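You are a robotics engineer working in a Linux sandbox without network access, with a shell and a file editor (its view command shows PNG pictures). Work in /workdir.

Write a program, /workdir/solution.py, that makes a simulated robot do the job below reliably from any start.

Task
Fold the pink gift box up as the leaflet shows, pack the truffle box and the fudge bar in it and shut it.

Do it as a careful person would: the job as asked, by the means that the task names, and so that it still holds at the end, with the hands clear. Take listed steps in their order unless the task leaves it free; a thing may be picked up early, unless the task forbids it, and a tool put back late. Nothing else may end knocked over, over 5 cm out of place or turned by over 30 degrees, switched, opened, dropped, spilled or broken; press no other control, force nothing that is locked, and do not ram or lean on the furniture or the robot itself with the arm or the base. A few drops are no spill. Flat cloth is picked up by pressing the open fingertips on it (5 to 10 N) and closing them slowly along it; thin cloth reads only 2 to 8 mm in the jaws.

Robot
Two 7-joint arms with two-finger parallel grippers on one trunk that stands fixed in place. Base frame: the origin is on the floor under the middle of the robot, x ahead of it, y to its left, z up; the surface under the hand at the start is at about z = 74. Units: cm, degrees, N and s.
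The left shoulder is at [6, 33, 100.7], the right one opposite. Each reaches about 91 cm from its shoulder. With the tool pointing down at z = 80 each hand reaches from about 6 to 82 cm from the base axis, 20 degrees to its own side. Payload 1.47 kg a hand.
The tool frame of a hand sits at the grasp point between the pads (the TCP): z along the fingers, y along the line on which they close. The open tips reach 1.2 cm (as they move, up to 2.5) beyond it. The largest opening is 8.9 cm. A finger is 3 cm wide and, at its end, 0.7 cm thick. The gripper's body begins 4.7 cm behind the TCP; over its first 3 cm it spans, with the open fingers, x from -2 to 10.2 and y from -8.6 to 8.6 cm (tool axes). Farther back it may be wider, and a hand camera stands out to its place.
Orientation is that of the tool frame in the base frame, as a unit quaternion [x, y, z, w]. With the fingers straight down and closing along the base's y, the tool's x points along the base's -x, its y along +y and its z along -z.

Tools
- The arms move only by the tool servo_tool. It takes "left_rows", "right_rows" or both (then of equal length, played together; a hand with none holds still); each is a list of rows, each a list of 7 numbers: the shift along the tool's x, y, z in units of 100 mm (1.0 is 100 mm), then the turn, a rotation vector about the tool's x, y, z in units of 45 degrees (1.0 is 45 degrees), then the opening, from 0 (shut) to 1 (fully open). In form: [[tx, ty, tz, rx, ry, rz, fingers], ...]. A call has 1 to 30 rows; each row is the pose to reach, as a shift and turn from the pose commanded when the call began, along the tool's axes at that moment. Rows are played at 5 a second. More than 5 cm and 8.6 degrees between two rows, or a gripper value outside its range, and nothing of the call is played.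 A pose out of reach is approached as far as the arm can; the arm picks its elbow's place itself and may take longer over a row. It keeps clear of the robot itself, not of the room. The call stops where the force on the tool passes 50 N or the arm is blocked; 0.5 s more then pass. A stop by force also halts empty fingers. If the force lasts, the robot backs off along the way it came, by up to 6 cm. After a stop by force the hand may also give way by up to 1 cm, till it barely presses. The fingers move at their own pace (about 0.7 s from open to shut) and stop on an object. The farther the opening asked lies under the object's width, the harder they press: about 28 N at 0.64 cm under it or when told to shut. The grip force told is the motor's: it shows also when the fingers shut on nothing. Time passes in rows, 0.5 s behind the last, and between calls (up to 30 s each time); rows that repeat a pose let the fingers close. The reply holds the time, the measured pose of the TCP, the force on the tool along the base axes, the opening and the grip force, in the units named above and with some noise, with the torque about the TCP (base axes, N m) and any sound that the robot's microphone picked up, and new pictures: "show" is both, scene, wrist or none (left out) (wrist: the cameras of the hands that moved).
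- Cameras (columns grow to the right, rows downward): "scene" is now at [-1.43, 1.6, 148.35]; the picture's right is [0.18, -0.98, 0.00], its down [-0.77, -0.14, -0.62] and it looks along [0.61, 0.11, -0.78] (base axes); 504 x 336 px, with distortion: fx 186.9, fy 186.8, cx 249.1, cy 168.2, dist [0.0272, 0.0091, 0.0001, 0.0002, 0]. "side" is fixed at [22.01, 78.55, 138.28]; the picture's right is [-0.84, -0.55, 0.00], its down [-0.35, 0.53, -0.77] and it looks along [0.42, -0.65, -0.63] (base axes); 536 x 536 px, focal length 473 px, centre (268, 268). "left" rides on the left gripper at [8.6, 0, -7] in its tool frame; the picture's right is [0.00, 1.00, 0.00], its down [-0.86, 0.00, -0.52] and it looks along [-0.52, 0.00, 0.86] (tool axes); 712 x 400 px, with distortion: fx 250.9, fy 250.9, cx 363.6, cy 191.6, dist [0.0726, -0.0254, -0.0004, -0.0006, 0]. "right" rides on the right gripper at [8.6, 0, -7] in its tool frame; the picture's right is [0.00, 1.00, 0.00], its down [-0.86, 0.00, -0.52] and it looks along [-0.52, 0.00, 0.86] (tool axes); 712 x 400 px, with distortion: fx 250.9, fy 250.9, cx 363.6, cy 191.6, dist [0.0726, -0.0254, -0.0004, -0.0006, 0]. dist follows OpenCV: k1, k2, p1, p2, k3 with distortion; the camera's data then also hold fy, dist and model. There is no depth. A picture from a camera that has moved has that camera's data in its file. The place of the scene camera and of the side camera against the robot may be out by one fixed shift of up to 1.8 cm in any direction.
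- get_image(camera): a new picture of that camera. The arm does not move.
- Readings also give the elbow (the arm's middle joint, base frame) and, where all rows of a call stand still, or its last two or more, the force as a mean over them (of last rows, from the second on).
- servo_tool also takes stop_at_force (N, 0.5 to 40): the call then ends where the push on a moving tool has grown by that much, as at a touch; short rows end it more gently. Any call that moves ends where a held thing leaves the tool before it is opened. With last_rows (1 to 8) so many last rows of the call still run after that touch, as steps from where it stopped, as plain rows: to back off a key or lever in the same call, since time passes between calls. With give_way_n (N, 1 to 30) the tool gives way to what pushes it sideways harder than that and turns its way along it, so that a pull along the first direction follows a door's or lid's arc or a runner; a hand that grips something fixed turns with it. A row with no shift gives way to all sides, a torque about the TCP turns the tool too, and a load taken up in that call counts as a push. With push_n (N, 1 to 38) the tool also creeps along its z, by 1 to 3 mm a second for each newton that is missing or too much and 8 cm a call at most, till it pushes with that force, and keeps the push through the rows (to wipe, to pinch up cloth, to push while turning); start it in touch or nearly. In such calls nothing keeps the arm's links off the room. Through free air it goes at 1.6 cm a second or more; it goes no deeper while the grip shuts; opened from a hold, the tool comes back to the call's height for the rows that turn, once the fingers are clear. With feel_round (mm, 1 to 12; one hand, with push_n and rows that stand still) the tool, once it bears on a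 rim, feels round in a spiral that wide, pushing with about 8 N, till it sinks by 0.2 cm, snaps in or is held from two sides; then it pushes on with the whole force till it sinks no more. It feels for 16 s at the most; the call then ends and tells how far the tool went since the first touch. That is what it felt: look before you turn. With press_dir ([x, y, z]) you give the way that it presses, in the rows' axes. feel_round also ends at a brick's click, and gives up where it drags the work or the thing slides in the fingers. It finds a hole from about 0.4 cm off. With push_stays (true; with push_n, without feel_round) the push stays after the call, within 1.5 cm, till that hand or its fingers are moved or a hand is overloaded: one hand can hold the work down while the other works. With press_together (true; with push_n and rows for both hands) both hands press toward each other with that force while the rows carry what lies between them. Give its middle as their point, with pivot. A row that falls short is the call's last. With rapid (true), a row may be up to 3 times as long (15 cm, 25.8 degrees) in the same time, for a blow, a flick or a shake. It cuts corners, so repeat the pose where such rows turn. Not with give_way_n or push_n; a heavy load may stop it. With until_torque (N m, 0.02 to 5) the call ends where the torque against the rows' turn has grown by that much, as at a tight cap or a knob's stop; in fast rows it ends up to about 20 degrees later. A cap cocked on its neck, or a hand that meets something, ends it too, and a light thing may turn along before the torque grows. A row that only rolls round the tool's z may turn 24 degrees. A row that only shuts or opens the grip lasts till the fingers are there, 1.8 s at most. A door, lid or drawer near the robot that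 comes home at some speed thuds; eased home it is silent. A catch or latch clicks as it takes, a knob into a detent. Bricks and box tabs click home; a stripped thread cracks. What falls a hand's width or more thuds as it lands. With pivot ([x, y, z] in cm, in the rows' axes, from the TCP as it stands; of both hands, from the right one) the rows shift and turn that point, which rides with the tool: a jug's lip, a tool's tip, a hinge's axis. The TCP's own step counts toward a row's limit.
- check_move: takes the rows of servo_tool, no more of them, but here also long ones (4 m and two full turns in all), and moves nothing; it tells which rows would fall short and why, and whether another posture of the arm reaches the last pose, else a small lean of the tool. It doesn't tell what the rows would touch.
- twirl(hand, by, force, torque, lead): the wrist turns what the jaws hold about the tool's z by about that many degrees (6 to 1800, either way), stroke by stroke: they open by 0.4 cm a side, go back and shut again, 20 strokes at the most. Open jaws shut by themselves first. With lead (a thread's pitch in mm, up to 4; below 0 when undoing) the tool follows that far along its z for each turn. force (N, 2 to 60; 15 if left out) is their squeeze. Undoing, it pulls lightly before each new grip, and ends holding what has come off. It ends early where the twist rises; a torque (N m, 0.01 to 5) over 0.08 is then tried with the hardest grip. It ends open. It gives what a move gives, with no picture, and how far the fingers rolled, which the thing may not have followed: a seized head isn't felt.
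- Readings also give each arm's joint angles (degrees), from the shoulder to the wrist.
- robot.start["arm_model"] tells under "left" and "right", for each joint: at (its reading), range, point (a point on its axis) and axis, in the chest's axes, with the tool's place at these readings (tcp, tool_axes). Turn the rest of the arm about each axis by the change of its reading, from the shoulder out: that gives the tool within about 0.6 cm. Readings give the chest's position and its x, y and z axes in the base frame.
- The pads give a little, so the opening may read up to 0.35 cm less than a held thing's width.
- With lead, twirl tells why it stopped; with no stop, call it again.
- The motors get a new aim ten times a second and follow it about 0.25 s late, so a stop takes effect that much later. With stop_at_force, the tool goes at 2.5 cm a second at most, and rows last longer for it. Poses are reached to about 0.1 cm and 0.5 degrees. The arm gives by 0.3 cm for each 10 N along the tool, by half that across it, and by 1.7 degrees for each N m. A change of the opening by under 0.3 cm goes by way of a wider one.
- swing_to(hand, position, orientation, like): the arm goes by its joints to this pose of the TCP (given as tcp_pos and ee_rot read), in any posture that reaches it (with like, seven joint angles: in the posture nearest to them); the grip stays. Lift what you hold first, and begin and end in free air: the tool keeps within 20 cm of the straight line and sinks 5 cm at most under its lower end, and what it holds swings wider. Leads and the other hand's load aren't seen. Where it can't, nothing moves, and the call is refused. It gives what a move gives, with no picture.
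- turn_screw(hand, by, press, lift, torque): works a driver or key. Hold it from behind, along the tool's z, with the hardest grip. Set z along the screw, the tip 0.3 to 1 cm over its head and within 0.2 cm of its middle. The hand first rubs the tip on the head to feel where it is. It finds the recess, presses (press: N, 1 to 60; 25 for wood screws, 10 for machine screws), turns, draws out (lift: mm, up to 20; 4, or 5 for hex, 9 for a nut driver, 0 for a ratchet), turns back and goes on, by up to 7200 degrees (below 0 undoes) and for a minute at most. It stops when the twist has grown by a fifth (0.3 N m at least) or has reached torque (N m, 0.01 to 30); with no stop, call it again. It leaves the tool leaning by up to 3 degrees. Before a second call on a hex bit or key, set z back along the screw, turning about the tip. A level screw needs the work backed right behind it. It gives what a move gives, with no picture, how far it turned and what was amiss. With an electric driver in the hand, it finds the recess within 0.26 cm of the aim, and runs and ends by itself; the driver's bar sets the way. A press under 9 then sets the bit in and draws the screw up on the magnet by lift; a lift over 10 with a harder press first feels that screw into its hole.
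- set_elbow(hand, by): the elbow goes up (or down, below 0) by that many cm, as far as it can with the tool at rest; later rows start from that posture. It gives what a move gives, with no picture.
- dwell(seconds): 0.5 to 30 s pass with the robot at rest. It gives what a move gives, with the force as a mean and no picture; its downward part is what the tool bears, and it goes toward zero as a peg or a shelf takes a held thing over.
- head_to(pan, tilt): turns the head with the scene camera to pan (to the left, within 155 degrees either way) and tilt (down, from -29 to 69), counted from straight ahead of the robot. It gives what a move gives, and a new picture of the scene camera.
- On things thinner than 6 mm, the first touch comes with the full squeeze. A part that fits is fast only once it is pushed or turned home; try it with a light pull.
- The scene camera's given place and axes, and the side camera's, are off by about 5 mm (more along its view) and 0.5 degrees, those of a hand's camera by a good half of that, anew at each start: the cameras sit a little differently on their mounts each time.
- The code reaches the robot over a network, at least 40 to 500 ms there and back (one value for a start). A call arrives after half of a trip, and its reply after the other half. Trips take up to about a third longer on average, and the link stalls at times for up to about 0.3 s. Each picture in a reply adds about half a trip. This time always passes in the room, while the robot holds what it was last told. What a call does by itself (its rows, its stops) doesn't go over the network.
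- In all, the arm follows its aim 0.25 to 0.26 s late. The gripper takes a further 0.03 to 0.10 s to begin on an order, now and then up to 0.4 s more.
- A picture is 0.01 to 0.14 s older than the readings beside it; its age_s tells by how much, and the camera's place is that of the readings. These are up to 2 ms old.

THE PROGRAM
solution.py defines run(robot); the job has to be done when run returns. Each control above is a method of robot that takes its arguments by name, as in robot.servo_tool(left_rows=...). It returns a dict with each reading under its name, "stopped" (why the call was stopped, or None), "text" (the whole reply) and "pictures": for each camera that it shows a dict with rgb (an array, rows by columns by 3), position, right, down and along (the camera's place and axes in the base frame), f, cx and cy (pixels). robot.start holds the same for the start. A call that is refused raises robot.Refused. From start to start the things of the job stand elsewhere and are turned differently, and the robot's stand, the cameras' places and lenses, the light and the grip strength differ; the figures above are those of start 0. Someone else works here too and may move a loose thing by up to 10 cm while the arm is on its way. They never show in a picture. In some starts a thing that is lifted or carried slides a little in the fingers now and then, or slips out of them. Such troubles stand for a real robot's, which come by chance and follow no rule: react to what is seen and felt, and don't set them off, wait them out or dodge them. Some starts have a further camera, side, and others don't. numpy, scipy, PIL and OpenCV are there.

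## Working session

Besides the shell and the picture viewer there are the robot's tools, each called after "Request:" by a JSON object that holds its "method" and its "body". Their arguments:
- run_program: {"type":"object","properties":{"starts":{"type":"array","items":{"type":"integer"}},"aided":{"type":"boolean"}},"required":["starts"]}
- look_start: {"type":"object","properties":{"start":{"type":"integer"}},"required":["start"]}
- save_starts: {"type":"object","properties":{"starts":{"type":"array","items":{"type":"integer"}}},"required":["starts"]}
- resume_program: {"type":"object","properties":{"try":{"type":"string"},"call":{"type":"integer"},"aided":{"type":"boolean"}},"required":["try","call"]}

Start 0 reads:
t: 0.0
left_tcp_pos: [37.13, 27.63, 107.98]
left_ee_rot: [-0.001, 1.0, 0.0, 0.0]
left_wrist_force: [-0.7, -0.7, 0.3]
left_moment: [0.0, -0.01, 0.03]
left_gripper_width: 8.88
left_finger_force: 0.1
left_joint angles: [65.7, -43.6, -36.8, 125.9, -24.4, 91.3, -143.3]
left_elbow: [1.91, 49.99, 124.77]
right_tcp_pos: [45.85, -6.49, 102.71]
right_ee_rot: [0.0, 1.0, 0.0, 0.0]
right_wrist_force: [0.1, 0.5, -0.5]
right_moment: [0.01, -0.03, 0.02]
right_gripper_width: 8.87
right_finger_force: 0.0
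right_joint angles: [29.7, -0.1, 3.9, 107.1, 0.0, 73.0, -146.4]
right_elbow: [10.39, -30.19, 130.07]
chest position: [0.01, -0.01, 100.71]
chest axes: [[1.0, 0.0004, 0.0], [-0.0004, 1.0, 0.0], [0.0, 0.0, 1.0]]
head pan, tilt: [10.4, 51.4]
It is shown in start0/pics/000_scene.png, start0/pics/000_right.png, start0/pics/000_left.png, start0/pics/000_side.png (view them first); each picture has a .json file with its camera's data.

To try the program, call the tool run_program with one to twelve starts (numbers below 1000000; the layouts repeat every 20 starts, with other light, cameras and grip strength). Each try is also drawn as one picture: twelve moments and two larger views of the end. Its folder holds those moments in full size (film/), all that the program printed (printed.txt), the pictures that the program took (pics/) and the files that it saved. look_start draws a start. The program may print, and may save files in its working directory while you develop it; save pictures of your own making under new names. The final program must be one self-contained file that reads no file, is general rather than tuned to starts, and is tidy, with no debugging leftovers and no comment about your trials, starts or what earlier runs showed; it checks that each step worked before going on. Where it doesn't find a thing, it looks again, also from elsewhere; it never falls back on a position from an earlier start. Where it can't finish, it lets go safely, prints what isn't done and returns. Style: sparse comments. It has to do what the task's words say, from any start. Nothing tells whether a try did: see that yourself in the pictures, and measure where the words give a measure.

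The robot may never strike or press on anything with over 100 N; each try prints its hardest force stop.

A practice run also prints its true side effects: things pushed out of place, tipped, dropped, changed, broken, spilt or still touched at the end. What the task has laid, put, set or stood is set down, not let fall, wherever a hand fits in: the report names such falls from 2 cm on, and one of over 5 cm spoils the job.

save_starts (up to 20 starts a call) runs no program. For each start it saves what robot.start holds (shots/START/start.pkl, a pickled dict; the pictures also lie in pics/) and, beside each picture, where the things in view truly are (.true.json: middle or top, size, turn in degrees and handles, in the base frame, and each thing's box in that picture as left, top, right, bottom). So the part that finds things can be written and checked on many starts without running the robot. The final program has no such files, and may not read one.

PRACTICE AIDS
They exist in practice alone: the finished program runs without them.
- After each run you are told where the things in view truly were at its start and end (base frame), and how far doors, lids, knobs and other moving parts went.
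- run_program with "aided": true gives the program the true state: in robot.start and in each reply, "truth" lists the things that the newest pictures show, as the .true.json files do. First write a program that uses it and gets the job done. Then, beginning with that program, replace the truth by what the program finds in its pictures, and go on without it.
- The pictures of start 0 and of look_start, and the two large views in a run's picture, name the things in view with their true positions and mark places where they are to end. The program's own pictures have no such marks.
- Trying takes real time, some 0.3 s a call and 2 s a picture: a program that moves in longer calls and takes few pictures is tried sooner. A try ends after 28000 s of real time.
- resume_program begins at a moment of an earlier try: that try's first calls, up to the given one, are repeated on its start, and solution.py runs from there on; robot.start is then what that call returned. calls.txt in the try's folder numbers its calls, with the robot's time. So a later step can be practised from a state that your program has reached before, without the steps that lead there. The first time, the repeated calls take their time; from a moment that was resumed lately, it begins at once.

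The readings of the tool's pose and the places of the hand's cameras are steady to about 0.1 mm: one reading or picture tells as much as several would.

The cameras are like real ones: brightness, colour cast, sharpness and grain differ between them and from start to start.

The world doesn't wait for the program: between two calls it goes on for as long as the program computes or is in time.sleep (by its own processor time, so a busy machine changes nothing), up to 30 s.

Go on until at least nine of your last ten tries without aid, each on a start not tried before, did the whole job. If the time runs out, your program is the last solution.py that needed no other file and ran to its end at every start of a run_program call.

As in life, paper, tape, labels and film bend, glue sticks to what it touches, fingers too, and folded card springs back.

```bash
cd /workdir; ls -laR . | head -50; nproc; free -g; python3 --version
```

```text
.:
total 16
drwxr-xr-x  4 agent agent 4096 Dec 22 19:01 .
drwxr-xr-x 22 root  root  4096 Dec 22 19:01 ..
drwxr-xr-x  2 agent agent 4096 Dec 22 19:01 pics
drwxr-xr-x  3 agent agent 4096 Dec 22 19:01 start0

./pics:
total 8
drwxr-xr-x 2 agent agent 4096 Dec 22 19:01 .
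drwxr-xr-x 4 agent agent 4096 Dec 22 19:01 ..

./start0:
total 12
drwxr-xr-x 3 agent agent 4096 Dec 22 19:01 .
drwxr-xr-x 4 agent agent 4096 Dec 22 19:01 ..
drwxr-xr-x 2 agent agent 4096 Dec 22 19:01 pics

./start0/pics:
total 1340
drwxr-xr-x 2 agent agent   4096 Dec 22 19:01 .
drwxr-xr-x 3 agent agent   4096 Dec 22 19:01 ..
-rw-r--r-- 1 agent agent    273 Jan  1  1970 000_left.json
-rw-r--r-- 1 agent agent 358118 Jan  1  1970 000_left.png
-rw-r--r-- 1 agent agent    275 Jan  1  1970 000_right.json
-rw-r--r-- 1 agent agent 354688 Jan  1  1970 000_right.png
-rw-r--r-- 1 agent agent    270 Jan  1  1970 000_scene.json
-rw-r--r-- 1 agent agent 226300 Jan  1  1970 000_scene.png
-rw-r--r-- 1 agent agent    197 Jan  1  1970 000_side.json
-rw-r--r-- 1 agent agent 399168 Jan  1  1970 000_side.png
2
               total        used        free      shared  buff/cache   available
Mem:               3           0           3           0           0           3
Swap:              0           0           0
Python 3.13.15
```

View /workdir/start0/pics/000_scene.png

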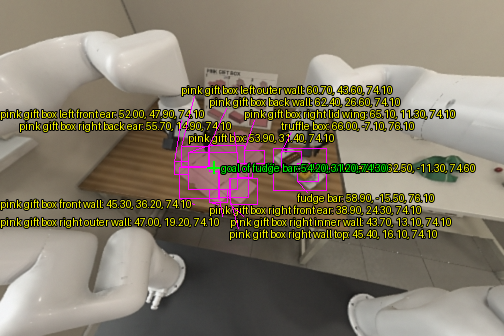

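View /workdir/start0/pics/000_right.png

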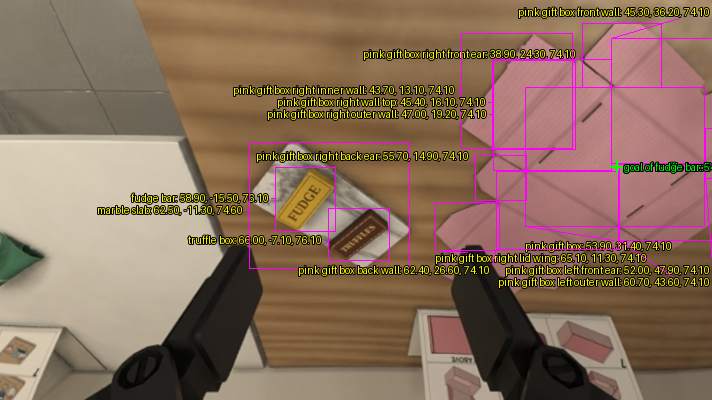

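View /workdir/start0/pics/000_left.png

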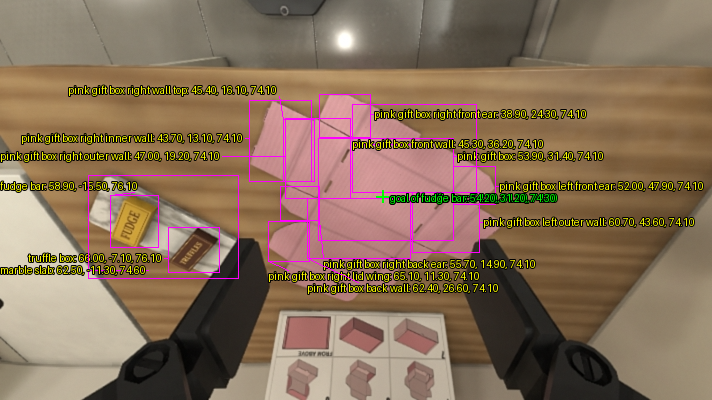

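View /workdir/start0/pics/000_side.png

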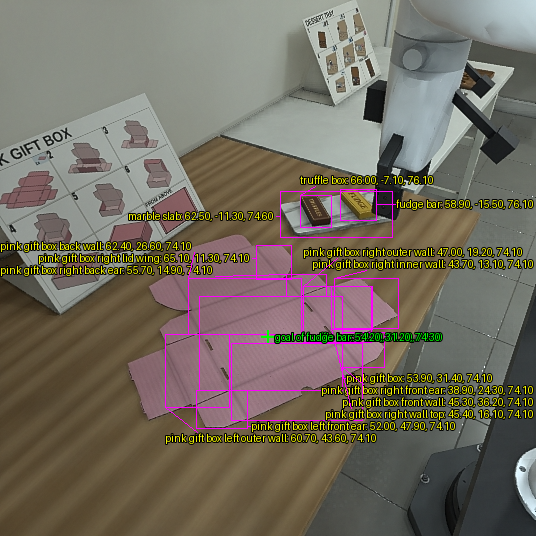

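Request:
{"method": "save_starts", "body": {"starts": [0,1,2,3,4,5,6,7,8,9,10,11,12,13,14,15,16,17,18,19]}}

```text
shots/0: start.pkl, pics/000_scene.true.json, pics/000_right.true.json, pics/000_left.true.json, pics/000_side.true.json
shots/1: start.pkl, pics/000_scene.true.json, pics/000_right.true.json, pics/000_left.true.json, pics/000_side.true.json
shots/2: start.pkl, pics/000_scene.true.json, pics/000_right.true.json, pics/000_left.true.json, pics/000_side.true.json
shots/3: start.pkl, pics/000_scene.true.json, pics/000_right.true.json, pics/000_left.true.json, pics/000_side.true.json
shots/4: start.pkl, pics/000_scene.true.json, pics/000_right.true.json, pics/000_left.true.json, pics/000_side.true.json
shots/5: start.pkl, pics/000_scene.true.json, pics/000_right.true.json, pics/000_left.true.json, pics/000_side.true.json
shots/6: start.pkl, pics/000_scene.true.json, pics/000_right.true.json, pics/000_left.true.json, pics/000_side.true.json
shots/7: start.pkl, pics/000_scene.true.json, pics/000_right.true.json, pics/000_left.true.json, pics/000_side.true.json
shots/8: start.pkl, pics/000_scene.true.json, pics/000_right.true.json, pics/000_left.true.json, pics/000_side.true.json
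shots/9: start.pkl, pics/000_scene.true.json, pics/000_right.true.json, pics/000_left.true.json, pics/000_side.true.json
shots/10: start.pkl, pics/000_scene.true.json, pics/000_right.true.json, pics/000_left.true.json, pics/000_side.true.json
shots/11: start.pkl, pics/000_scene.true.json, pics/000_right.true.json, pics/000_left.true.json, pics/000_side.true.json
shots/12: start.pkl, pics/000_scene.true.json, pics/000_right.true.json, pics/000_left.true.json, pics/000_side.true.json
shots/13: start.pkl, pics/000_scene.true.json, pics/000_right.true.json, pics/000_left.true.json, pics/000_side.true.json
shots/14: start.pkl, pics/000_scene.true.json, pics/000_right.true.json, pics/000_left.true.json, pics/000_side.true.json
shots/15: start.pkl, pics/000_scene.true.json, pics/000_right.true.json, pics/000_left.true.json, pics/000_side.true.json
shots/16: start.pkl, pics/000_scene.true.json, pics/000_right.true.json, pics/000_left.true.json, pics/000_side.true.json
shots/17: start.pkl, pics/000_scene.true.json, pics/000_right.true.json, pics/000_left.true.json, pics/000_side.true.json
shots/18: start.pkl, pics/000_scene.true.json, pics/000_right.true.json, pics/000_left.true.json, pics/000_side.true.json
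shots/19: start.pkl, pics/000_scene.true.json, pics/000_right.true.json, pics/000_left.true.json, pics/000_side.true.json
```

```bash
cd /workdir; cat start0/pics/*.json; ls -R shots | head -40; pip list 2>/dev/null
```

```text
{"position": [28.56, 27.58, 114.94], "right": [-0.0005, 1.0, -0.0017], "down": [0.856, 0.0012, 0.5169], "along": [0.5169, -0.0012, -0.856], "f": 250.9, "cx": 363.6, "cy": 191.6, "fy": 250.9, "dist": [0.0726, -0.0254, -0.0004, -0.0006, 0], "model": "radial", "age_s": 0.053}{"position": [37.14, -6.51, 109.77], "right": [-0.0007, 1.0, -0.0014], "down": [0.8558, 0.0013, 0.5172], "along": [0.5172, -0.0008, -0.8558], "f": 250.9, "cx": 363.6, "cy": 191.6, "fy": 250.9, "dist": [0.0726, -0.0254, -0.0004, -0.0006, 0], "model": "radial", "age_s": 0.029}{"position": [-1.43, 1.6, 148.35], "right": [0.1801, -0.9836, 0.0], "down": [-0.7686, -0.1407, -0.624], "along": [0.6138, 0.1124, -0.7814], "f": 186.9, "cx": 249.1, "cy": 168.2, "fy": 186.8, "dist": [0.0272, 0.0091, 0.0001, 0.0002, 0], "model": "radial", "age_s": 0.028}{"position": [22.01, 78.55, 138.28], "right": [-0.8373, -0.5467, 0.0], "down": [-0.3471, 0.5316, -0.7726], "along": [0.4224, -0.6469, -0.6349], "f": 473.3, "cx": 268.0, "cy": 268.0, "age_s": 0.034}shots:
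0
1
10
11
12
13
14
15
16
17
18
19
2
3
4
5
6
7
8
9

shots/0:
pics
start.pkl

shots/0/pics:
000_left.json
000_left.png
000_left.true.json
000_right.json
000_right.png
000_right.true.json
000_scene.json
000_scene.png
000_scene.true.json
000_side.json
000_side.png
000_side.true.json
```

```bash
cd /workdir; python3 -c "
import json
for c in ['scene','left','right','side']:
    d=json.load(open(f'shots/0/pics/000_{c}.true.json'))
    print(c, type(d))
    for t in (d if isinstance(d,list) else d.items()): print('  ',t)
"; python3 -c "
import pickle
d=pickle.load(open('shots/0/start.pkl','rb'))
for k,v in d.items():
    if k=='pictures':
        for c,p in v.items(): print(c,{a:(b if a!='rgb' else b.shape) for a,b in p.items()})
    else: print(k,':',v)
"; python3 -c "
import numpy, scipy, cv2, PIL; print(numpy.__version__, scipy.__version__, cv2.__version__, PIL.__version__)
try:
    import matplotlib; print('mpl')
except Exception as e: print(e)
try:
    import mujoco; print('mj')
except Exception as e: print(e)
"; which gcc g++
```

```text
scene <class 'dict'>
   ('time_s', 0.0)
   ('things', [{'name': 'pink gift box', 'centre': [53.9, 31.4, 74.1], 'size': [21.6, 13.3, 0.3], 'yaw': -119.0, 'tilt': 0, 'foot_top_z': [74.0, 74.3], 'box': [188, 152, 237, 189]}, {'name': 'truffle box', 'centre': [66.0, -7.1, 76.1], 'size': [10.5, 4.4, 1.8], 'yaw': 136.0, 'tilt': 0, 'foot_top_z': [75.2, 77.0], 'box': [281, 151, 301, 167]}, {'name': 'pink gift box inside', 'top': [54.2, 31.2, 74.3], 'size': [17.2, 10.6], 'yaw': -119.0}, {'name': 'fudge bar', 'centre': [58.9, -15.5, 76.1], 'size': [10.5, 4.4, 1.8], 'yaw': 143.0, 'tilt': 0, 'foot_top_z': [75.2, 77.0], 'box': [297, 163, 318, 181]}, {'name': 'marble slab', 'centre': [62.5, -11.3, 74.6], 'size': [13.0, 25.0, 1.2], 'yaw': 139.0, 'tilt':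 0, 'foot_top_z': [74.0, 75.2], 'box': [273, 148, 326, 190]}, {'name': 'pink gift box right front ear', 'centre': [38.9, 24.3, 74.1], 'handles': [[38.0, 22.0, 74.1]], 'moves': 'turns', 'axis': [-0.87, 0.49, 0.0], 'pivot': [40.1, 27.1, 74.1], 'now': -0.0, 'shut_open': [90.0, 0.0], 'box': [209, 189, 227, 202]}, {'name': 'pink gift box right inner wall', 'centre': [43.7, 13.1, 74.1], 'handles': [[42.5, 11.1, 74.1]], 'moves': 'turns', 'axis': [-0.87, 0.49, 0.0], 'pivot': [45.2, 15.8, 74.1], 'now': 0.0, 'shut_open': [90.0, 0.0], 'box': [230, 178, 257, 204]}, {'name': 'pink gift box front wall', 'centre': [45.3, 36.2, 74.1], 'moves': 'turns', 'axis': [0.49, 0.87, 0.0], 'pivot': [48.1, 34.6, 74.1], 'now': 0.0, 'shut_open': [90.0, 0.0], 'box': [179, 167, 218, 198]}, {'name': 'pink gift box right outer wall', 'centre': [47.0, 19.2, 74.1], 'moves': 'turns', 'axis': [-0.87, 0.49, 0.0], 'pivot': [48.6, 21.9, 74.1], 'now': 0.0, 'shut_open': [90.0, 0.0], 'box': [219, 171, 248, 197]}, {'name': 'pink gift box right wall top', 'centre': [45.4, 16.1, 74.1], 'moves': 'turns', 'axis': [-0.87, 0.49, 0.0], 'pivot': [45.5, 16.4, 74.1], 'now': 0.0, 'shut_open': [90.0, 0.0], 'box': [229, 178, 248, 197]}, {'name': 'pink gift box right back ear', 'centre': [55.7, 14.9, 74.1], 'handles': [[54.2, 13.0, 74.1]], 'moves': 'turns', 'axis': [-0.87, 0.49, 0.0], 'pivot': [57.4, 17.4, 74.1], 'now': 0.0, 'shut_open': [90.0, 0.0], 'box': [238, 163, 252, 177]}, {'name': 'pink gift box right lid wing', 'centre': [65.1, 11.3, 74.1], 'handles': [[65.3, 8.7, 74.1]], 'moves': 'turns', 'axis': [-0.87, 0.49, 0.0], 'pivot': [66.0, 13.5, 74.1], 'now': 0.0, 'shut_open': [90.0, 0.0], 'box': [244, 150, 264, 163]}, {'name': 'pink gift box left front ear', 'centre': [52.0, 47.9, 74.1], 'handles': [[53.5, 49.8, 74.1]], 'moves':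 'turns', 'axis': [0.87, -0.49, 0.0], 'pivot': [50.4, 45.4, 74.1], 'now': -0.0, 'shut_open': [90.0, 0.0], 'box': [174, 161, 188, 174]}, {'name': 'pink gift box back wall', 'centre': [62.4, 26.6, 74.1], 'moves': 'turns', 'axis': [-0.49, -0.87, 0.0], 'pivot': [59.7, 28.2, 74.1], 'now': -0.0, 'shut_open': [90.0, 0.0], 'box': [209, 145, 244, 171]}, {'name': 'pink gift box left outer wall', 'centre': [60.7, 43.6, 74.1], 'moves': 'turns', 'axis': [0.87, -0.49, 0.0], 'pivot': [59.1, 40.9, 74.1], 'now': 0.0, 'shut_open': [90.0, 0.0], 'box': [181, 146, 208, 166]}])
left <class 'dict'>
   ('time_s', 0.0)
   ('things', [{'name': 'pink gift box', 'centre': [53.9, 31.4, 74.1], 'size': [21.6, 13.3, 0.3], 'yaw': -119.0, 'tilt': 0, 'foot_top_z': [74.0, 74.3], 'box': [318, 138, 453, 240]}, {'name': 'truffle box', 'centre': [66.0, -7.1, 76.1], 'size': [10.5, 4.4, 1.8], 'yaw': 136.0, 'tilt': 0, 'foot_top_z': [75.2, 77.0], 'box': [168, 227, 219, 272]}, {'name': 'pink gift box inside', 'top': [54.2, 31.2, 74.3], 'size': [17.2, 10.6], 'yaw': -119.0}, {'name': 'fudge bar', 'centre': [58.9, -15.5, 76.1], 'size': [10.5, 4.4, 1.8], 'yaw': 143.0, 'tilt': 0, 'foot_top_z': [75.2, 77.0], 'box': [110, 195, 158, 247]}, {'name': 'marble slab', 'centre': [62.5, -11.3, 74.6], 'size': [13.0, 25.0, 1.2], 'yaw': 139.0, 'tilt': 0, 'foot_top_z': [74.0, 75.2], 'box': [88, 175, 238, 278]}, {'name': 'pink gift box right front ear', 'centre': [38.9, 24.3, 74.1], 'handles': [[38.0, 22.0, 74.1]], 'moves': 'turns', 'axis': [-0.87, 0.49, 0.0], 'pivot': [40.1, 27.1, 74.1], 'now': -0.0, 'shut_open': [90.0, 0.0], 'box': [319, 94, 370, 137]}, {'name': 'pink gift box right inner wall', 'centre': [43.7, 13.1, 74.1], 'handles': [[42.5, 11.1, 74.1]], 'moves': 'turns', 'axis': [-0.87, 0.49, 0.0], 'pivot': [45.2, 15.8, 74.1], 'now':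 0.0, 'shut_open': [90.0, 0.0], 'box': [249, 100, 311, 181]}, {'name': 'pink gift box front wall', 'centre': [45.3, 36.2, 74.1], 'moves': 'turns', 'axis': [0.49, 0.87, 0.0], 'pivot': [48.1, 34.6, 74.1], 'now': 0.0, 'shut_open': [90.0, 0.0], 'box': [352, 104, 476, 192]}, {'name': 'pink gift box right outer wall', 'centre': [47.0, 19.2, 74.1], 'moves': 'turns', 'axis': [-0.87, 0.49, 0.0], 'pivot': [48.6, 21.9, 74.1], 'now': 0.0, 'shut_open': [90.0, 0.0], 'box': [285, 118, 350, 198]}, {'name': 'pink gift box right wall top', 'centre': [45.4, 16.1, 74.1], 'moves': 'turns', 'axis': [-0.87, 0.49, 0.0], 'pivot': [45.5, 16.4, 74.1], 'now': 0.0, 'shut_open': [90.0, 0.0], 'box': [283, 119, 314, 181]}, {'name': 'pink gift box right back ear', 'centre': [55.7, 14.9, 74.1], 'handles': [[54.2, 13.0, 74.1]], 'moves': 'turns', 'axis': [-0.87, 0.49, 0.0], 'pivot': [57.4, 17.4, 74.1], 'now': 0.0, 'shut_open': [90.0, 0.0], 'box': [280, 186, 319, 220]}, {'name': 'pink gift box right lid wing', 'centre': [65.1, 11.3, 74.1], 'handles': [[65.3, 8.7, 74.1]], 'moves': 'turns', 'axis': [-0.87, 0.49, 0.0], 'pivot': [66.0, 13.5, 74.1], 'now': 0.0, 'shut_open': [90.0, 0.0], 'box': [268, 221, 309, 261]}, {'name': 'pink gift box left front ear', 'centre': [52.0, 47.9, 74.1], 'handles': [[53.5, 49.8, 74.1]], 'moves': 'turns', 'axis': [0.87, -0.49, 0.0], 'pivot': [50.4, 45.4, 74.1], 'now': -0.0, 'shut_open': [90.0, 0.0], 'box': [453, 166, 495, 204]}, {'name': 'pink gift box back wall', 'centre': [62.4, 26.6, 74.1], 'moves': 'turns', 'axis': [-0.49, -0.87, 0.0], 'pivot': [59.7, 28.2, 74.1], 'now': -0.0, 'shut_open': [90.0, 0.0], 'box': [307, 198, 410, 258]}, {'name': 'pink gift box left outer wall', 'centre': [60.7, 43.6, 74.1], 'moves': 'turns', 'axis': [0.87, -0.49, 0.0], 'pivot': [59.1, 40.9, 74.1], 'now':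 0.0, 'shut_open': [90.0, 0.0], 'box': [412, 192, 479, 252]}])
right <class 'dict'>
   ('time_s', 0.0)
   ('things', [{'name': 'pink gift box', 'centre': [53.9, 31.4, 74.1], 'size': [21.6, 13.3, 0.3], 'yaw': -119.0, 'tilt': 0, 'foot_top_z': [74.0, 74.3], 'box': [525, 87, 704, 226]}, {'name': 'truffle box', 'centre': [66.0, -7.1, 76.1], 'size': [10.5, 4.4, 1.8], 'yaw': 136.0, 'tilt': 0, 'foot_top_z': [75.2, 77.0], 'box': [328, 208, 389, 260]}, {'name': 'pink gift box inside', 'top': [54.2, 31.2, 74.3], 'size': [17.2, 10.6], 'yaw': -119.0}, {'name': 'fudge bar', 'centre': [58.9, -15.5, 76.1], 'size': [10.5, 4.4, 1.8], 'yaw': 143.0, 'tilt': 0, 'foot_top_z': [75.2, 77.0], 'box': [275, 167, 335, 231]}, {'name': 'marble slab', 'centre': [62.5, -11.3, 74.6], 'size': [13.0, 25.0, 1.2], 'yaw': 139.0, 'tilt': 0, 'foot_top_z': [74.0, 75.2], 'box': [249, 142, 409, 268]}, {'name': 'pink gift box right front ear', 'centre': [38.9, 24.3, 74.1], 'handles': [[38.0, 22.0, 74.1]], 'moves': 'turns', 'axis': [-0.87, 0.49, 0.0], 'pivot': [40.1, 27.1, 74.1], 'now': -0.0, 'shut_open': [90.0, 0.0], 'box': [582, 23, 661, 87]}, {'name': 'pink gift box right inner wall', 'centre': [43.7, 13.1, 74.1], 'handles': [[42.5, 11.1, 74.1]], 'moves': 'turns', 'axis': [-0.87, 0.49, 0.0], 'pivot': [45.2, 15.8, 74.1], 'now': 0.0, 'shut_open': [90.0, 0.0], 'box': [461, 33, 572, 148]}, {'name': 'pink gift box front wall', 'centre': [45.3, 36.2, 74.1], 'moves': 'turns', 'axis': [0.49, 0.87, 0.0], 'pivot': [48.1, 34.6, 74.1], 'now': 0.0, 'shut_open': [90.0, 0.0], 'box': [611, 38, 747, 163]}, {'name': 'pink gift box right outer wall', 'centre': [47.0, 19.2, 74.1], 'moves': 'turns', 'axis': [-0.87, 0.49, 0.0], 'pivot': [48.6, 21.9, 74.1], 'now': 0.0, 'shut_open': [90.0, 0.0], 'box': [493, 59, 611, 170]}, {'name': 'pink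 gift box right wall top', 'centre': [45.4, 16.1, 74.1], 'moves': 'turns', 'axis': [-0.87, 0.49, 0.0], 'pivot': [45.5, 16.4, 74.1], 'now': 0.0, 'shut_open': [90.0, 0.0], 'box': [492, 60, 575, 149]}, {'name': 'pink gift box right back ear', 'centre': [55.7, 14.9, 74.1], 'handles': [[54.2, 13.0, 74.1]], 'moves': 'turns', 'axis': [-0.87, 0.49, 0.0], 'pivot': [57.4, 17.4, 74.1], 'now': 0.0, 'shut_open': [90.0, 0.0], 'box': [475, 155, 526, 200]}, {'name': 'pink gift box right lid wing', 'centre': [65.1, 11.3, 74.1], 'handles': [[65.3, 8.7, 74.1]], 'moves': 'turns', 'axis': [-0.87, 0.49, 0.0], 'pivot': [66.0, 13.5, 74.1], 'now': 0.0, 'shut_open': [90.0, 0.0], 'box': [435, 202, 499, 250]}, {'name': 'pink gift box left front ear', 'centre': [52.0, 47.9, 74.1], 'handles': [[53.5, 49.8, 74.1]], 'moves': 'turns', 'axis': [0.87, -0.49, 0.0], 'pivot': [50.4, 45.4, 74.1], 'now': -0.0, 'shut_open': [90.0, 0.0], 'box': [705, 128, 751, 178]}, {'name': 'pink gift box back wall', 'centre': [62.4, 26.6, 74.1], 'moves': 'turns', 'axis': [-0.49, -0.87, 0.0], 'pivot': [59.7, 28.2, 74.1], 'now': -0.0, 'shut_open': [90.0, 0.0], 'box': [496, 171, 618, 249]}, {'name': 'pink gift box left outer wall', 'centre': [60.7, 43.6, 74.1], 'moves': 'turns', 'axis': [0.87, -0.49, 0.0], 'pivot': [59.1, 40.9, 74.1], 'now': 0.0, 'shut_open': [90.0, 0.0], 'box': [619, 164, 725, 240]}])
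side <class 'dict'>
   ('time_s', 0.0)
   ('things', [{'name': 'pink gift box', 'centre': [53.9, 31.4, 74.1], 'size': [21.6, 13.3, 0.3], 'yaw': -119.0, 'tilt': 0, 'foot_top_z': [74.0, 74.3], 'box': [199, 296, 342, 390]}, {'name': 'truffle box', 'centre': [66.0, -7.1, 76.1], 'size': [10.5, 4.4, 1.8], 'yaw': 136.0, 'tilt': 0, 'foot_top_z': [75.2, 77.0], 'box': [300, 195, 331, 227]}, {'name': 'pink gift box inside', 'top': [54.2, 31.2, 74.3], 'size': [17.2, 10.6], 'yaw': -119.0}, {'name': 'fudge bar', 'centre': [58.9, -15.5, 76.1], 'size': [10.5, 4.4, 1.8], 'yaw': 143.0, 'tilt': 0, 'foot_top_z': [75.2, 77.0], 'box': [340, 189, 376, 220]}, {'name': 'marble slab', 'centre': [62.5, -11.3, 74.6], 'size': [13.0, 25.0, 1.2], 'yaw': 139.0, 'tilt': 0, 'foot_top_z': [74.0, 75.2], 'box': [280, 191, 392, 237]}, {'name': 'pink gift box right front ear', 'centre': [38.9, 24.3, 74.1], 'handles': [[38.0, 22.0, 74.1]], 'moves': 'turns', 'axis': [-0.87, 0.49, 0.0], 'pivot': [40.1, 27.1, 74.1], 'now': -0.0, 'shut_open': [90.0, 0.0], 'box': [342, 332, 384, 367]}, {'name': 'pink gift box right inner wall', 'centre': [43.7, 13.1, 74.1], 'handles': [[42.5, 11.1, 74.1]], 'moves': 'turns', 'axis': [-0.87, 0.49, 0.0], 'pivot': [45.2, 15.8, 74.1], 'now': 0.0, 'shut_open': [90.0, 0.0], 'box': [334, 278, 398, 328]}, {'name': 'pink gift box front wall', 'centre': [45.3, 36.2, 74.1], 'moves': 'turns', 'axis': [0.49, 0.87, 0.0], 'pivot': [48.1, 34.6, 74.1], 'now': 0.0, 'shut_open': [90.0, 0.0], 'box': [231, 343, 362, 420]}, {'name': 'pink gift box right outer wall', 'centre': [47.0, 19.2, 74.1], 'moves': 'turns', 'axis': [-0.87, 0.49, 0.0], 'pivot': [48.6, 21.9, 74.1], 'now': 0.0, 'shut_open': [90.0, 0.0], 'box': [303, 286, 371, 342]}, {'name': 'pink gift box right wall top', 'centre': [45.4, 16.1, 74.1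], 'moves': 'turns', 'axis': [-0.87, 0.49, 0.0], 'pivot': [45.5, 16.4, 74.1], 'now': 0.0, 'shut_open': [90.0, 0.0], 'box': [331, 286, 372, 329]}, {'name': 'pink gift box right back ear', 'centre': [55.7, 14.9, 74.1], 'handles': [[54.2, 13.0, 74.1]], 'moves': 'turns', 'axis': [-0.87, 0.49, 0.0], 'pivot': [57.4, 17.4, 74.1], 'now': 0.0, 'shut_open': [90.0, 0.0], 'box': [286, 274, 326, 296]}, {'name': 'pink gift box right lid wing', 'centre': [65.1, 11.3, 74.1], 'handles': [[65.3, 8.7, 74.1]], 'moves': 'turns', 'axis': [-0.87, 0.49, 0.0], 'pivot': [66.0, 13.5, 74.1], 'now': 0.0, 'shut_open': [90.0, 0.0], 'box': [256, 245, 291, 279]}, {'name': 'pink gift box left front ear', 'centre': [52.0, 47.9, 74.1], 'handles': [[53.5, 49.8, 74.1]], 'moves': 'turns', 'axis': [0.87, -0.49, 0.0], 'pivot': [50.4, 45.4, 74.1], 'now': -0.0, 'shut_open': [90.0, 0.0], 'box': [196, 390, 247, 428]}, {'name': 'pink gift box back wall', 'centre': [62.4, 26.6, 74.1], 'moves': 'turns', 'axis': [-0.49, -0.87, 0.0], 'pivot': [59.7, 28.2, 74.1], 'now': -0.0, 'shut_open': [90.0, 0.0], 'box': [188, 278, 301, 334]}, {'name': 'pink gift box left outer wall', 'centre': [60.7, 43.6, 74.1], 'moves': 'turns', 'axis': [0.87, -0.49, 0.0], 'pivot': [59.1, 40.9, 74.1], 'now': 0.0, 'shut_open': [90.0, 0.0], 'box': [165, 334, 229, 407]}])
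stopped : None
text : t: 0.0
left_tcp_pos: [37.13, 27.63, 107.98]
left_ee_rot: [-0.001, 1.0, 0.0, 0.0]
left_wrist_force: [-0.7, -0.7, 0.3]
left_moment: [0.0, -0.01, 0.03]
left_gripper_width: 8.88
left_finger_force: 0.1
left_joint angles: [65.7, -43.6, -36.8, 125.9, -24.4, 91.3, -143.3]
left_elbow: [1.91, 49.99, 124.77]
right_tcp_pos: [45.85, -6.49, 102.71]
right_ee_rot: [0.0, 1.0, 0.0, 0.0]
right_wrist_force: [0.1, 0.5, -0.5]
right_moment: [0.01, -0.03, 0.02]
right_gripper_width: 8.87
right_finger_force: 0.0
right_joint angles: [29.7, -0.1, 3.9, 107.1, 0.0, 73.0, -146.4]
right_elbow: [10.39, -30.19, 130.07]
chest position: [0.01, -0.01, 100.71]
chest axes: [[1.0, 0.0004, 0.0], [-0.0004, 1.0, 0.0], [0.0, 0.0, 1.0]]
head pan, tilt: [10.4, 51.4]
t : 0.0
left_tcp_pos : [37.13, 27.63, 107.98]
left_ee_rot : [-0.001, 1.0, 0.0, 0.0]
left_wrist_force : [-0.7, -0.7, 0.3]
left_moment : [0.0, -0.01, 0.03]
left_gripper_width : 8.88
left_finger_force : 0.1
left_joint angles : [65.7, -43.6, -36.8, 125.9, -24.4, 91.3, -143.3]
left_elbow : [1.91, 49.99, 124.77]
right_tcp_pos : [45.85, -6.49, 102.71]
right_ee_rot : [0.0, 1.0, 0.0, 0.0]
right_wrist_force : [0.1, 0.5, -0.5]
right_moment : [0.01, -0.03, 0.02]
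right_gripper_width : 8.87
right_finger_force : 0.0
right_joint angles : [29.7, -0.1, 3.9, 107.1, 0.0, 73.0, -146.4]
right_elbow : [10.39, -30.19, 130.07]
chest position : [0.01, -0.01, 100.71]
chest axes : [[1.0, 0.0004, 0.0], [-0.0004, 1.0, 0.0], [0.0, 0.0, 1.0]]
head pan, tilt : [10.4, 51.4]
scene {'position': array([ -1.43,   1.6 , 148.35]), 'right': array([ 0.1801, -0.9836,  0.    ]), 'down': array([-0.7686, -0.1407, -0.624 ]), 'along': array([ 0.6138,  0.1124, -0.7814]), 'f': 186.9, 'cx': 249.1, 'cy': 168.2, 'fy': 186.8, 'dist': array([0.0272, 0.0091, 0.0001, 0.0002, 0.    ]), 'model': 'radial', 'age_s': 0.028, 'rgb': (336, 504, 3)}
right {'position': array([ 37.14,  -6.51, 109.77]), 'right': array([-7.0e-04,  1.0e+00, -1.4e-03]), 'down': array([0.8558, 0.0013, 0.5172]), 'along': array([ 5.172e-01, -8.000e-04, -8.558e-01]), 'f': 250.9, 'cx': 363.6, 'cy': 191.6, 'fy': 250.9, 'dist': array([ 0.0726, -0.0254, -0.0004, -0.0006,  0.    ]), 'model': 'radial', 'age_s': 0.029, 'rgb': (400, 712, 3)}
left {'position': array([ 28.56,  27.58, 114.94]), 'right': array([-5.0e-04,  1.0e+00, -1.7e-03]), 'down': array([0.856 , 0.0012, 0.5169]), 'along': array([ 0.5169, -0.0012, -0.856 ]), 'f': 250.9, 'cx': 363.6, 'cy': 191.6, 'fy': 250.9, 'dist': array([ 0.0726, -0.0254, -0.0004, -0.0006,  0.    ]), 'model': 'radial', 'age_s': 0.053, 'rgb': (400, 712, 3)}
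side {'position': array([ 22.01,  78.55, 138.28]), 'right': array([-0.8373, -0.5467,  0.    ]), 'down': array([-0.3471,  0.5316, -0.7726]), 'along': array([ 0.4224, -0.6469, -0.6349]), 'f': 473.3, 'cx': 268.0, 'cy': 268.0, 'age_s': 0.034, 'rgb': (536, 536, 3)}
arm_model : {'left': {'at': [65.69, -43.56, -36.82, 125.88, -24.38, 91.3, -143.33], 'range': [[-175.0, 175.0], [-116.0, 118.0], [-175.0, 175.0], [-3.0, 181.0], [-175.0, 175.0], [-95.0, 178.0], [-175.0, 175.0]], 'point': [[6.0, 33.0, 0.0], [6.0, 33.0, 0.0], [-2.31, 51.4, 21.23], [1.81, 49.92, 24.13], [31.07, 32.15, 31.95], [31.07, 32.15, 31.95], [37.16, 27.61, 22.24]], 'axis': [[0.0, 0.0, -1.0], [0.9114, 0.4116, 0.0], [0.2837, -0.6281, -0.7246], [0.5508, 0.7253, -0.413], [-0.8022, 0.5966, -0.0223], [0.5968, 0.8024, -0.0004], [0.0006, 0.0001, 1.0]], 'slides': [False, False, False, False, False, False, False], 'tcp': [37.15, 27.61, 7.26], 'tool_axes': [[-1.0, -0.0005, 0.0006], [-0.0005, 1.0, -0.0001], [-0.0006, -0.0001, -1.0]]}, 'right': {'at': [29.72, -0.09, 3.9, 107.11, 0.0, 72.98, -146.4], 'range': [[-175.0, 175.0], [-116.0, 118.0], [-175.0, 175.0], [-3.0, 181.0], [-175.0, 175.0], [-95.0, 178.0], [-175.0, 175.0]], 'point': [[6.0, -33.0, 0.0], [6.0, -33.0, 0.0], [5.96, -33.02, 29.3], [10.33, -30.12, 29.31], [39.49, -10.73, 26.69], [39.49, -10.73, 26.69], [45.82, -6.52, 16.99]], 'axis': [[0.0, 0.0, 1.0], [-0.4958, 0.8684, 0.0], [-0.0014, -0.0008, 1.0], [-0.5537, 0.8327, -0.0001], [0.7963, 0.5294, -0.2927], [-0.5537, 0.8327, -0.0001], [0.0, -0.0001, -1.0]], 'slides': [False, False, False, False, False, False, False], 'tcp': [45.82, -6.52, 2.01], 'tool_axes': [[-1.0, -0.0004, 0.0], [-0.0004, 1.0, -0.0001], [0.0, -0.0001, -1.0]]}}
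2.3.5 1.16.1 4.12.0 12.3.0
No module named 'matplotlib'
mjwhich: no gcc in (/usr/local/sbin:/usr/local/bin:/usr/sbin:/usr/bin:/sbin:/bin)
which: no g++ in (/usr/local/sbin:/usr/local/bin:/usr/sbin:/usr/bin:/sbin:/bin)
```

```bash
cd /workdir; cat > summ.py <<'E'
import json,pickle,numpy as np,glob
for s in range(20):
    d=pickle.load(open(f'shots/{s}/start.pkl','rb'))
    T={}
    for f in glob.glob(f'shots/{s}/pics/*.true.json'):
        for t in json.load(open(f))['things']: T[t['name']]=t
    b=T.get('pink gift box',{})
    print(s,list(d['pictures']),'box',b.get('centre'),b.get('size'),b.get('yaw'),'| L',d['left_tcp_pos'],'R',d['right_tcp_pos'], d['head pan, tilt'])
    for n in T:
        if not n.startswith('pink gift box ') and n!='pink gift box': print('     ',n,T[n].get('centre'),T[n].get('size'),T[n].get('yaw'))
    print('     ',T.get('pink gift box inside'), len(T))
E
python3 summ.py
python3 - <<'E'
from PIL import Image
for c in ['scene']:
    W=Image.new('RGB',(504*4,336*5))
    for s in range(20):
        W.paste(Image.open(f'/workdir/shots/{s}/pics/000_{c}.png'),((s%4)*504,(s//4)*336))
    W.save(f'/workdir/pics/all_{c}.png')
E
```

```text
0 ['scene', 'right', 'left', 'side'] box [53.9, 31.4, 74.1] [21.6, 13.3, 0.3] -119.0 | L [37.13, 27.63, 107.98] R [45.85, -6.49, 102.71] [10.4, 51.4]
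      truffle box [66.0, -7.1, 76.1] [10.5, 4.4, 1.8] 136.0
      fudge bar [58.9, -15.5, 76.1] [10.5, 4.4, 1.8] 143.0
      marble slab [62.5, -11.3, 74.6] [13.0, 25.0, 1.2] 139.0
      {'name': 'pink gift box inside', 'top': [54.2, 31.2, 74.3], 'size': [17.2, 10.6], 'yaw': -119.0} 15
1 ['scene', 'right', 'left', 'side'] box [48.7, 17.8, 74.1] [21.6, 13.3, 0.3] -156.0 | L [42.6, 18.12, 102.74] R [44.23, -67.69, 98.63] [-5.1, 54.7]
      truffle box [59.9, -24.4, 76.1] [10.5, 4.4, 1.8] 92.0
      fudge bar [48.9, -25.4, 76.1] [10.5, 4.4, 1.8] 98.0
      {'name': 'pink gift box inside', 'top': [48.8, 17.5, 74.3], 'size': [17.2, 10.6], 'yaw': -156.0} 16
2 ['scene', 'right', 'left', 'side'] box [56.8, 12.0, 74.1] [21.6, 13.3, 0.3] -63.0 | L [36.91, 13.05, 107.35] R [50.08, -27.66, 98.4] [-8.7, 53.8]
      truffle box [45.5, -19.5, 76.1] [10.5, 4.4, 1.8] 175.0
      fudge bar [45.1, -30.5, 76.1] [10.5, 4.4, 1.8] -178.0
      marble slab [45.3, -25.0, 74.6] [13.0, 25.0, 1.2] 178.0
      {'name': 'pink gift box inside', 'top': [57.1, 12.1, 74.3], 'size': [17.2, 10.6], 'yaw': -63.0} 16
3 ['scene', 'right', 'left', 'side'] box [54.6, 8.3, 74.1] [21.6, 13.3, 0.3] -74.0 | L [55.32, 21.1, 98.72] R [33.41, -62.22, 101.46] [-12.1, 57.7]
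      truffle box [62.2, -25.9, 76.1] [10.5, 4.4, 1.8] -57.0
      fudge bar [71.0, -19.3, 76.1] [10.5, 4.4, 1.8] -50.0
      {'name': 'pink gift box inside', 'top': [55.0, 8.4, 74.3], 'size': [17.2, 10.6], 'yaw': -74.0} 16
4 ['scene', 'right', 'left', 'side'] box [52.1, 18.2, 74.1] [21.6, 13.3, 0.3] -63.0 | L [43.11, 16.8, 103.67] R [41.68, -20.14, 106.28] [-1.9, 53.3]
      truffle box [64.8, -26.9, 76.1] [10.5, 4.4, 1.8] -4.0
      fudge bar [65.0, -15.9, 76.1] [10.5, 4.4, 1.8] 3.0
      {'name': 'pink gift box inside', 'top': [52.4, 18.4, 74.3], 'size': [17.2, 10.6], 'yaw': -63.0} 16
5 ['scene', 'right', 'left', 'side'] box [58.2, 23.1, 74.1] [21.6, 13.3, 0.3] -92.0 | L [39.68, 23.79, 106.73] R [50.59, -9.95, 98.31] [4.6, 52.9]
      truffle box [50.2, -12.4, 76.1] [10.5, 4.4, 1.8] 165.0
      fudge bar [48.0, -23.2, 76.1] [10.5, 4.4, 1.8] 172.0
      marble slab [49.1, -17.8, 74.6] [13.0, 25.0, 1.2] 168.0
      {'name': 'pink gift box inside', 'top': [58.6, 23.1, 74.3], 'size': [17.2, 10.6], 'yaw': -92.0} 16
6 ['scene', 'right', 'left', 'side'] box [63.5, 28.6, 74.1] [21.6, 13.3, 0.3] 25.0 | L [38.89, 25.07, 108.12] R [50.67, -58.91, 97.4] [5.9, 47.7]
      truffle box [78.1, -1.0, 76.1] [10.5, 4.4, 1.8] 127.0
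      fudge bar [69.8, -8.1, 76.1] [10.5, 4.4, 1.8] 134.0
      green napkin [78.7, -83.5, 76.1] None None
      {'name': 'pink gift box inside', 'top': [63.3, 29.0, 74.3], 'size': [17.2, 10.6], 'yaw': 25.0} 14
7 ['scene', 'right', 'left', 'side'] box [48.2, 17.1, 74.1] [21.6, 13.3, 0.3] -87.0 | L [41.6, 26.83, 101.54] R [43.76, -15.05, 100.08] [6.5, 53.7]
      truffle box [61.8, -11.3, 76.1] [10.5, 4.4, 1.8] 131.0
      fudge bar [54.0, -19.0, 76.1] [10.5, 4.4, 1.8] 138.0
      marble slab [57.9, -15.2, 74.6] [13.0, 25.0, 1.2] 135.0
      {'name': 'pink gift box inside', 'top': [48.6, 17.2, 74.3], 'size': [17.2, 10.6], 'yaw': -87.0} 16
8 ['scene', 'right', 'left', 'side'] box [43.6, 17.1, 74.1] [21.6, 13.3, 0.3] -126.0 | L [42.81, 17.58, 105.19] R [44.55, -12.52, 103.84] [9.1, 57.7]
      truffle box [53.4, -16.3, 76.1] [10.5, 4.4, 1.8] 90.0
      fudge bar [42.4, -16.9, 76.1] [10.5, 4.4, 1.8] 96.0
      marble slab [47.9, -16.6, 74.6] [13.0, 25.0, 1.2] 93.0
      {'name': 'pink gift box inside', 'top': [43.9, 16.9, 74.3], 'size': [17.2, 10.6], 'yaw': -126.0} 16
9 ['scene', 'right', 'left', 'side'] box [56.9, 33.1, 74.1] [21.6, 13.3, 0.3] -53.0 | L [38.33, 25.94, 108.35] R [38.93, -4.26, 105.91] [17.2, 52.5]
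      truffle box [55.3, -14.2, 76.1] [10.5, 4.4, 1.8] 3.0
      fudge bar [54.1, -3.3, 76.1] [10.5, 4.4, 1.8] 10.0
      marble slab [54.7, -8.8, 74.6] [13.0, 25.0, 1.2] 6.0
      {'name': 'pink gift box inside', 'top': [57.3, 33.3, 74.3], 'size': [17.2, 10.6], 'yaw': -53.0} 12
10 ['scene', 'right', 'left', 'side'] box [53.9, 19.5, 74.1] [21.6, 13.3, 0.3] -84.0 | L [45.53, 27.9, 98.16] R [44.04, -14.19, 99.94] [2.5, 52.3]
      truffle box [61.2, -20.2, 76.1] [10.5, 4.4, 1.8] 81.0
      fudge bar [50.2, -19.0, 76.1] [10.5, 4.4, 1.8] 87.0
      marble slab [55.7, -19.6, 74.6] [13.0, 25.0, 1.2] 84.0
      {'name': 'pink gift box inside', 'top': [54.2, 19.6, 74.3], 'size': [17.2, 10.6], 'yaw': -84.0} 16
11 ['scene', 'right', 'left', 'side'] box [48.2, 10.4, 74.1] [21.6, 13.3, 0.3] -4.0 | L [42.04, 19.32, 101.13] R [42.01, -19.46, 107.51] [3.3, 55.2]
      truffle box [60.8, -27.7, 76.1] [10.5, 4.4, 1.8] 5.0
      fudge bar [59.3, -16.9, 76.1] [10.5, 4.4, 1.8] 11.0
      {'name': 'pink gift box inside', 'top': [48.3, 10.8, 74.3], 'size': [17.2, 10.6], 'yaw': -4.0} 16
12 ['scene', 'right', 'left', 'side'] box [43.0, 17.3, 74.1] [21.6, 13.3, 0.3] 8.0 | L [43.13, 16.76, 102.69] R [43.18, -16.68, 100.04] [-4.4, 59.3]
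      truffle box [41.6, -28.4, 76.1] [10.5, 4.4, 1.8] 84.0
      fudge bar [30.6, -27.8, 76.1] [10.5, 4.4, 1.8] 90.0
      marble slab [36.1, -28.1, 74.6] [13.0, 25.0, 1.2] 87.0
      {'name': 'pink gift box inside', 'top': [42.9, 17.7, 74.3], 'size': [17.2, 10.6], 'yaw': 8.0} 16
13 ['scene', 'right', 'left', 'side'] box [44.9, 22.1, 74.1] [21.6, 13.3, 0.3] -9.0 | L [36.66, 28.24, 108.13] R [45.76, -6.84, 103.3] [12.8, 58.0]
      truffle box [49.7, -10.6, 76.1] [10.5, 4.4, 1.8] 126.0
      fudge bar [41.2, -17.6, 76.1] [10.5, 4.4, 1.8] 132.0
      marble slab [45.5, -14.1, 74.6] [13.0, 25.0, 1.2] 129.0
      {'name': 'pink gift box inside', 'top': [45.0, 22.5, 74.3], 'size': [17.2, 10.6], 'yaw': -9.0} 16
14 ['scene', 'right', 'left', 'side'] box [46.5, 26.8, 74.1] [21.6, 13.3, 0.3] -115.0 | L [39.95, 23.36, 103.54] R [44.52, -12.61, 102.14] [10.5, 54.9]
      truffle box [48.3, -12.8, 76.1] [10.5, 4.4, 1.8] 172.0
      fudge bar [47.3, -23.8, 76.1] [10.5, 4.4, 1.8] 178.0
      marble slab [47.8, -18.3, 74.6] [13.0, 25.0, 1.2] 175.0
      {'name': 'pink gift box inside', 'top': [46.9, 26.6, 74.3], 'size': [17.2, 10.6], 'yaw': -115.0} 16
15 ['scene', 'right', 'left', 'side'] box [47.9, 7.0, 74.1] [21.6, 13.3, 0.3] -73.0 | L [38.78, 5.44, 108.24] R [38.44, -25.79, 108.28] [-9.3, 54.0]
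      truffle box [63.1, -40.0, 76.1] [10.5, 4.4, 1.8] 32.0
      fudge bar [56.7, -31.0, 76.1] [10.5, 4.4, 1.8] 39.0
      marble slab [59.9, -35.5, 74.6] [13.0, 25.0, 1.2] 36.0
      {'name': 'pink gift box inside', 'top': [48.2, 7.1, 74.3], 'size': [17.2, 10.6], 'yaw': -73.0} 16
16 ['scene', 'right', 'left', 'side'] box [39.5, 12.0, 74.1] [21.6, 13.3, 0.3] -55.0 | L [45.31, 9.45, 103.61] R [38.31, -26.02, 108.37] [-14.6, 58.8]
      truffle box [55.5, -29.9, 76.1] [10.5, 4.4, 1.8] 146.0
      fudge bar [49.8, -39.3, 76.1] [10.5, 4.4, 1.8] 152.0
      {'name': 'pink gift box inside', 'top': [39.8, 12.2, 74.3], 'size': [17.2, 10.6], 'yaw': -55.0} 16
17 ['scene', 'right', 'left', 'side'] box [51.3, 15.0, 74.1] [21.6, 13.3, 0.3] 9.0 | L [47.29, 22.44, 99.57] R [44.9, -11.3, 104.86] [5.2, 54.6]
      truffle box [47.3, -14.5, 76.1] [10.5, 4.4, 1.8] -72.0
      fudge bar [57.6, -10.5, 76.1] [10.5, 4.4, 1.8] -66.0
      marble slab [52.5, -12.5, 74.6] [13.0, 25.0, 1.2] -69.0
      {'name': 'pink gift box inside', 'top': [51.2, 15.4, 74.3], 'size': [17.2, 10.6], 'yaw': 9.0} 16
18 ['scene', 'right', 'left', 'side'] box [54.0, 12.5, 74.1] [21.6, 13.3, 0.3] -107.0 | L [44.78, 11.68, 98.26] R [42.23, -19.0, 107.11] [-4.2, 53.1]
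      truffle box [57.1, -30.4, 76.1] [10.5, 4.4, 1.8] 51.0
      fudge bar [48.2, -24.0, 76.1] [10.5, 4.4, 1.8] 58.0
      marble slab [52.7, -27.2, 74.6] [13.0, 25.0, 1.2] 55.0
      {'name': 'pink gift box inside', 'top': [54.4, 12.4, 74.3], 'size': [17.2, 10.6], 'yaw': -107.0} 16
19 ['scene', 'right', 'left', 'side'] box [52.3, 14.4, 74.1] [21.6, 13.3, 0.3] -114.0 | L [42.27, 18.87, 103.48] R [43.91, -14.59, 103.17] [2.5, 54.0]
      truffle box [46.0, -23.3, 76.1] [10.5, 4.4, 1.8] -86.0
      fudge bar [56.9, -21.9, 76.1] [10.5, 4.4, 1.8] -79.0
      marble slab [51.5, -22.6, 74.6] [13.0, 25.0, 1.2] -83.0
      {'name': 'pink gift box inside', 'top': [52.7, 14.3, 74.3], 'size': [17.2, 10.6], 'yaw': -114.0} 16
```

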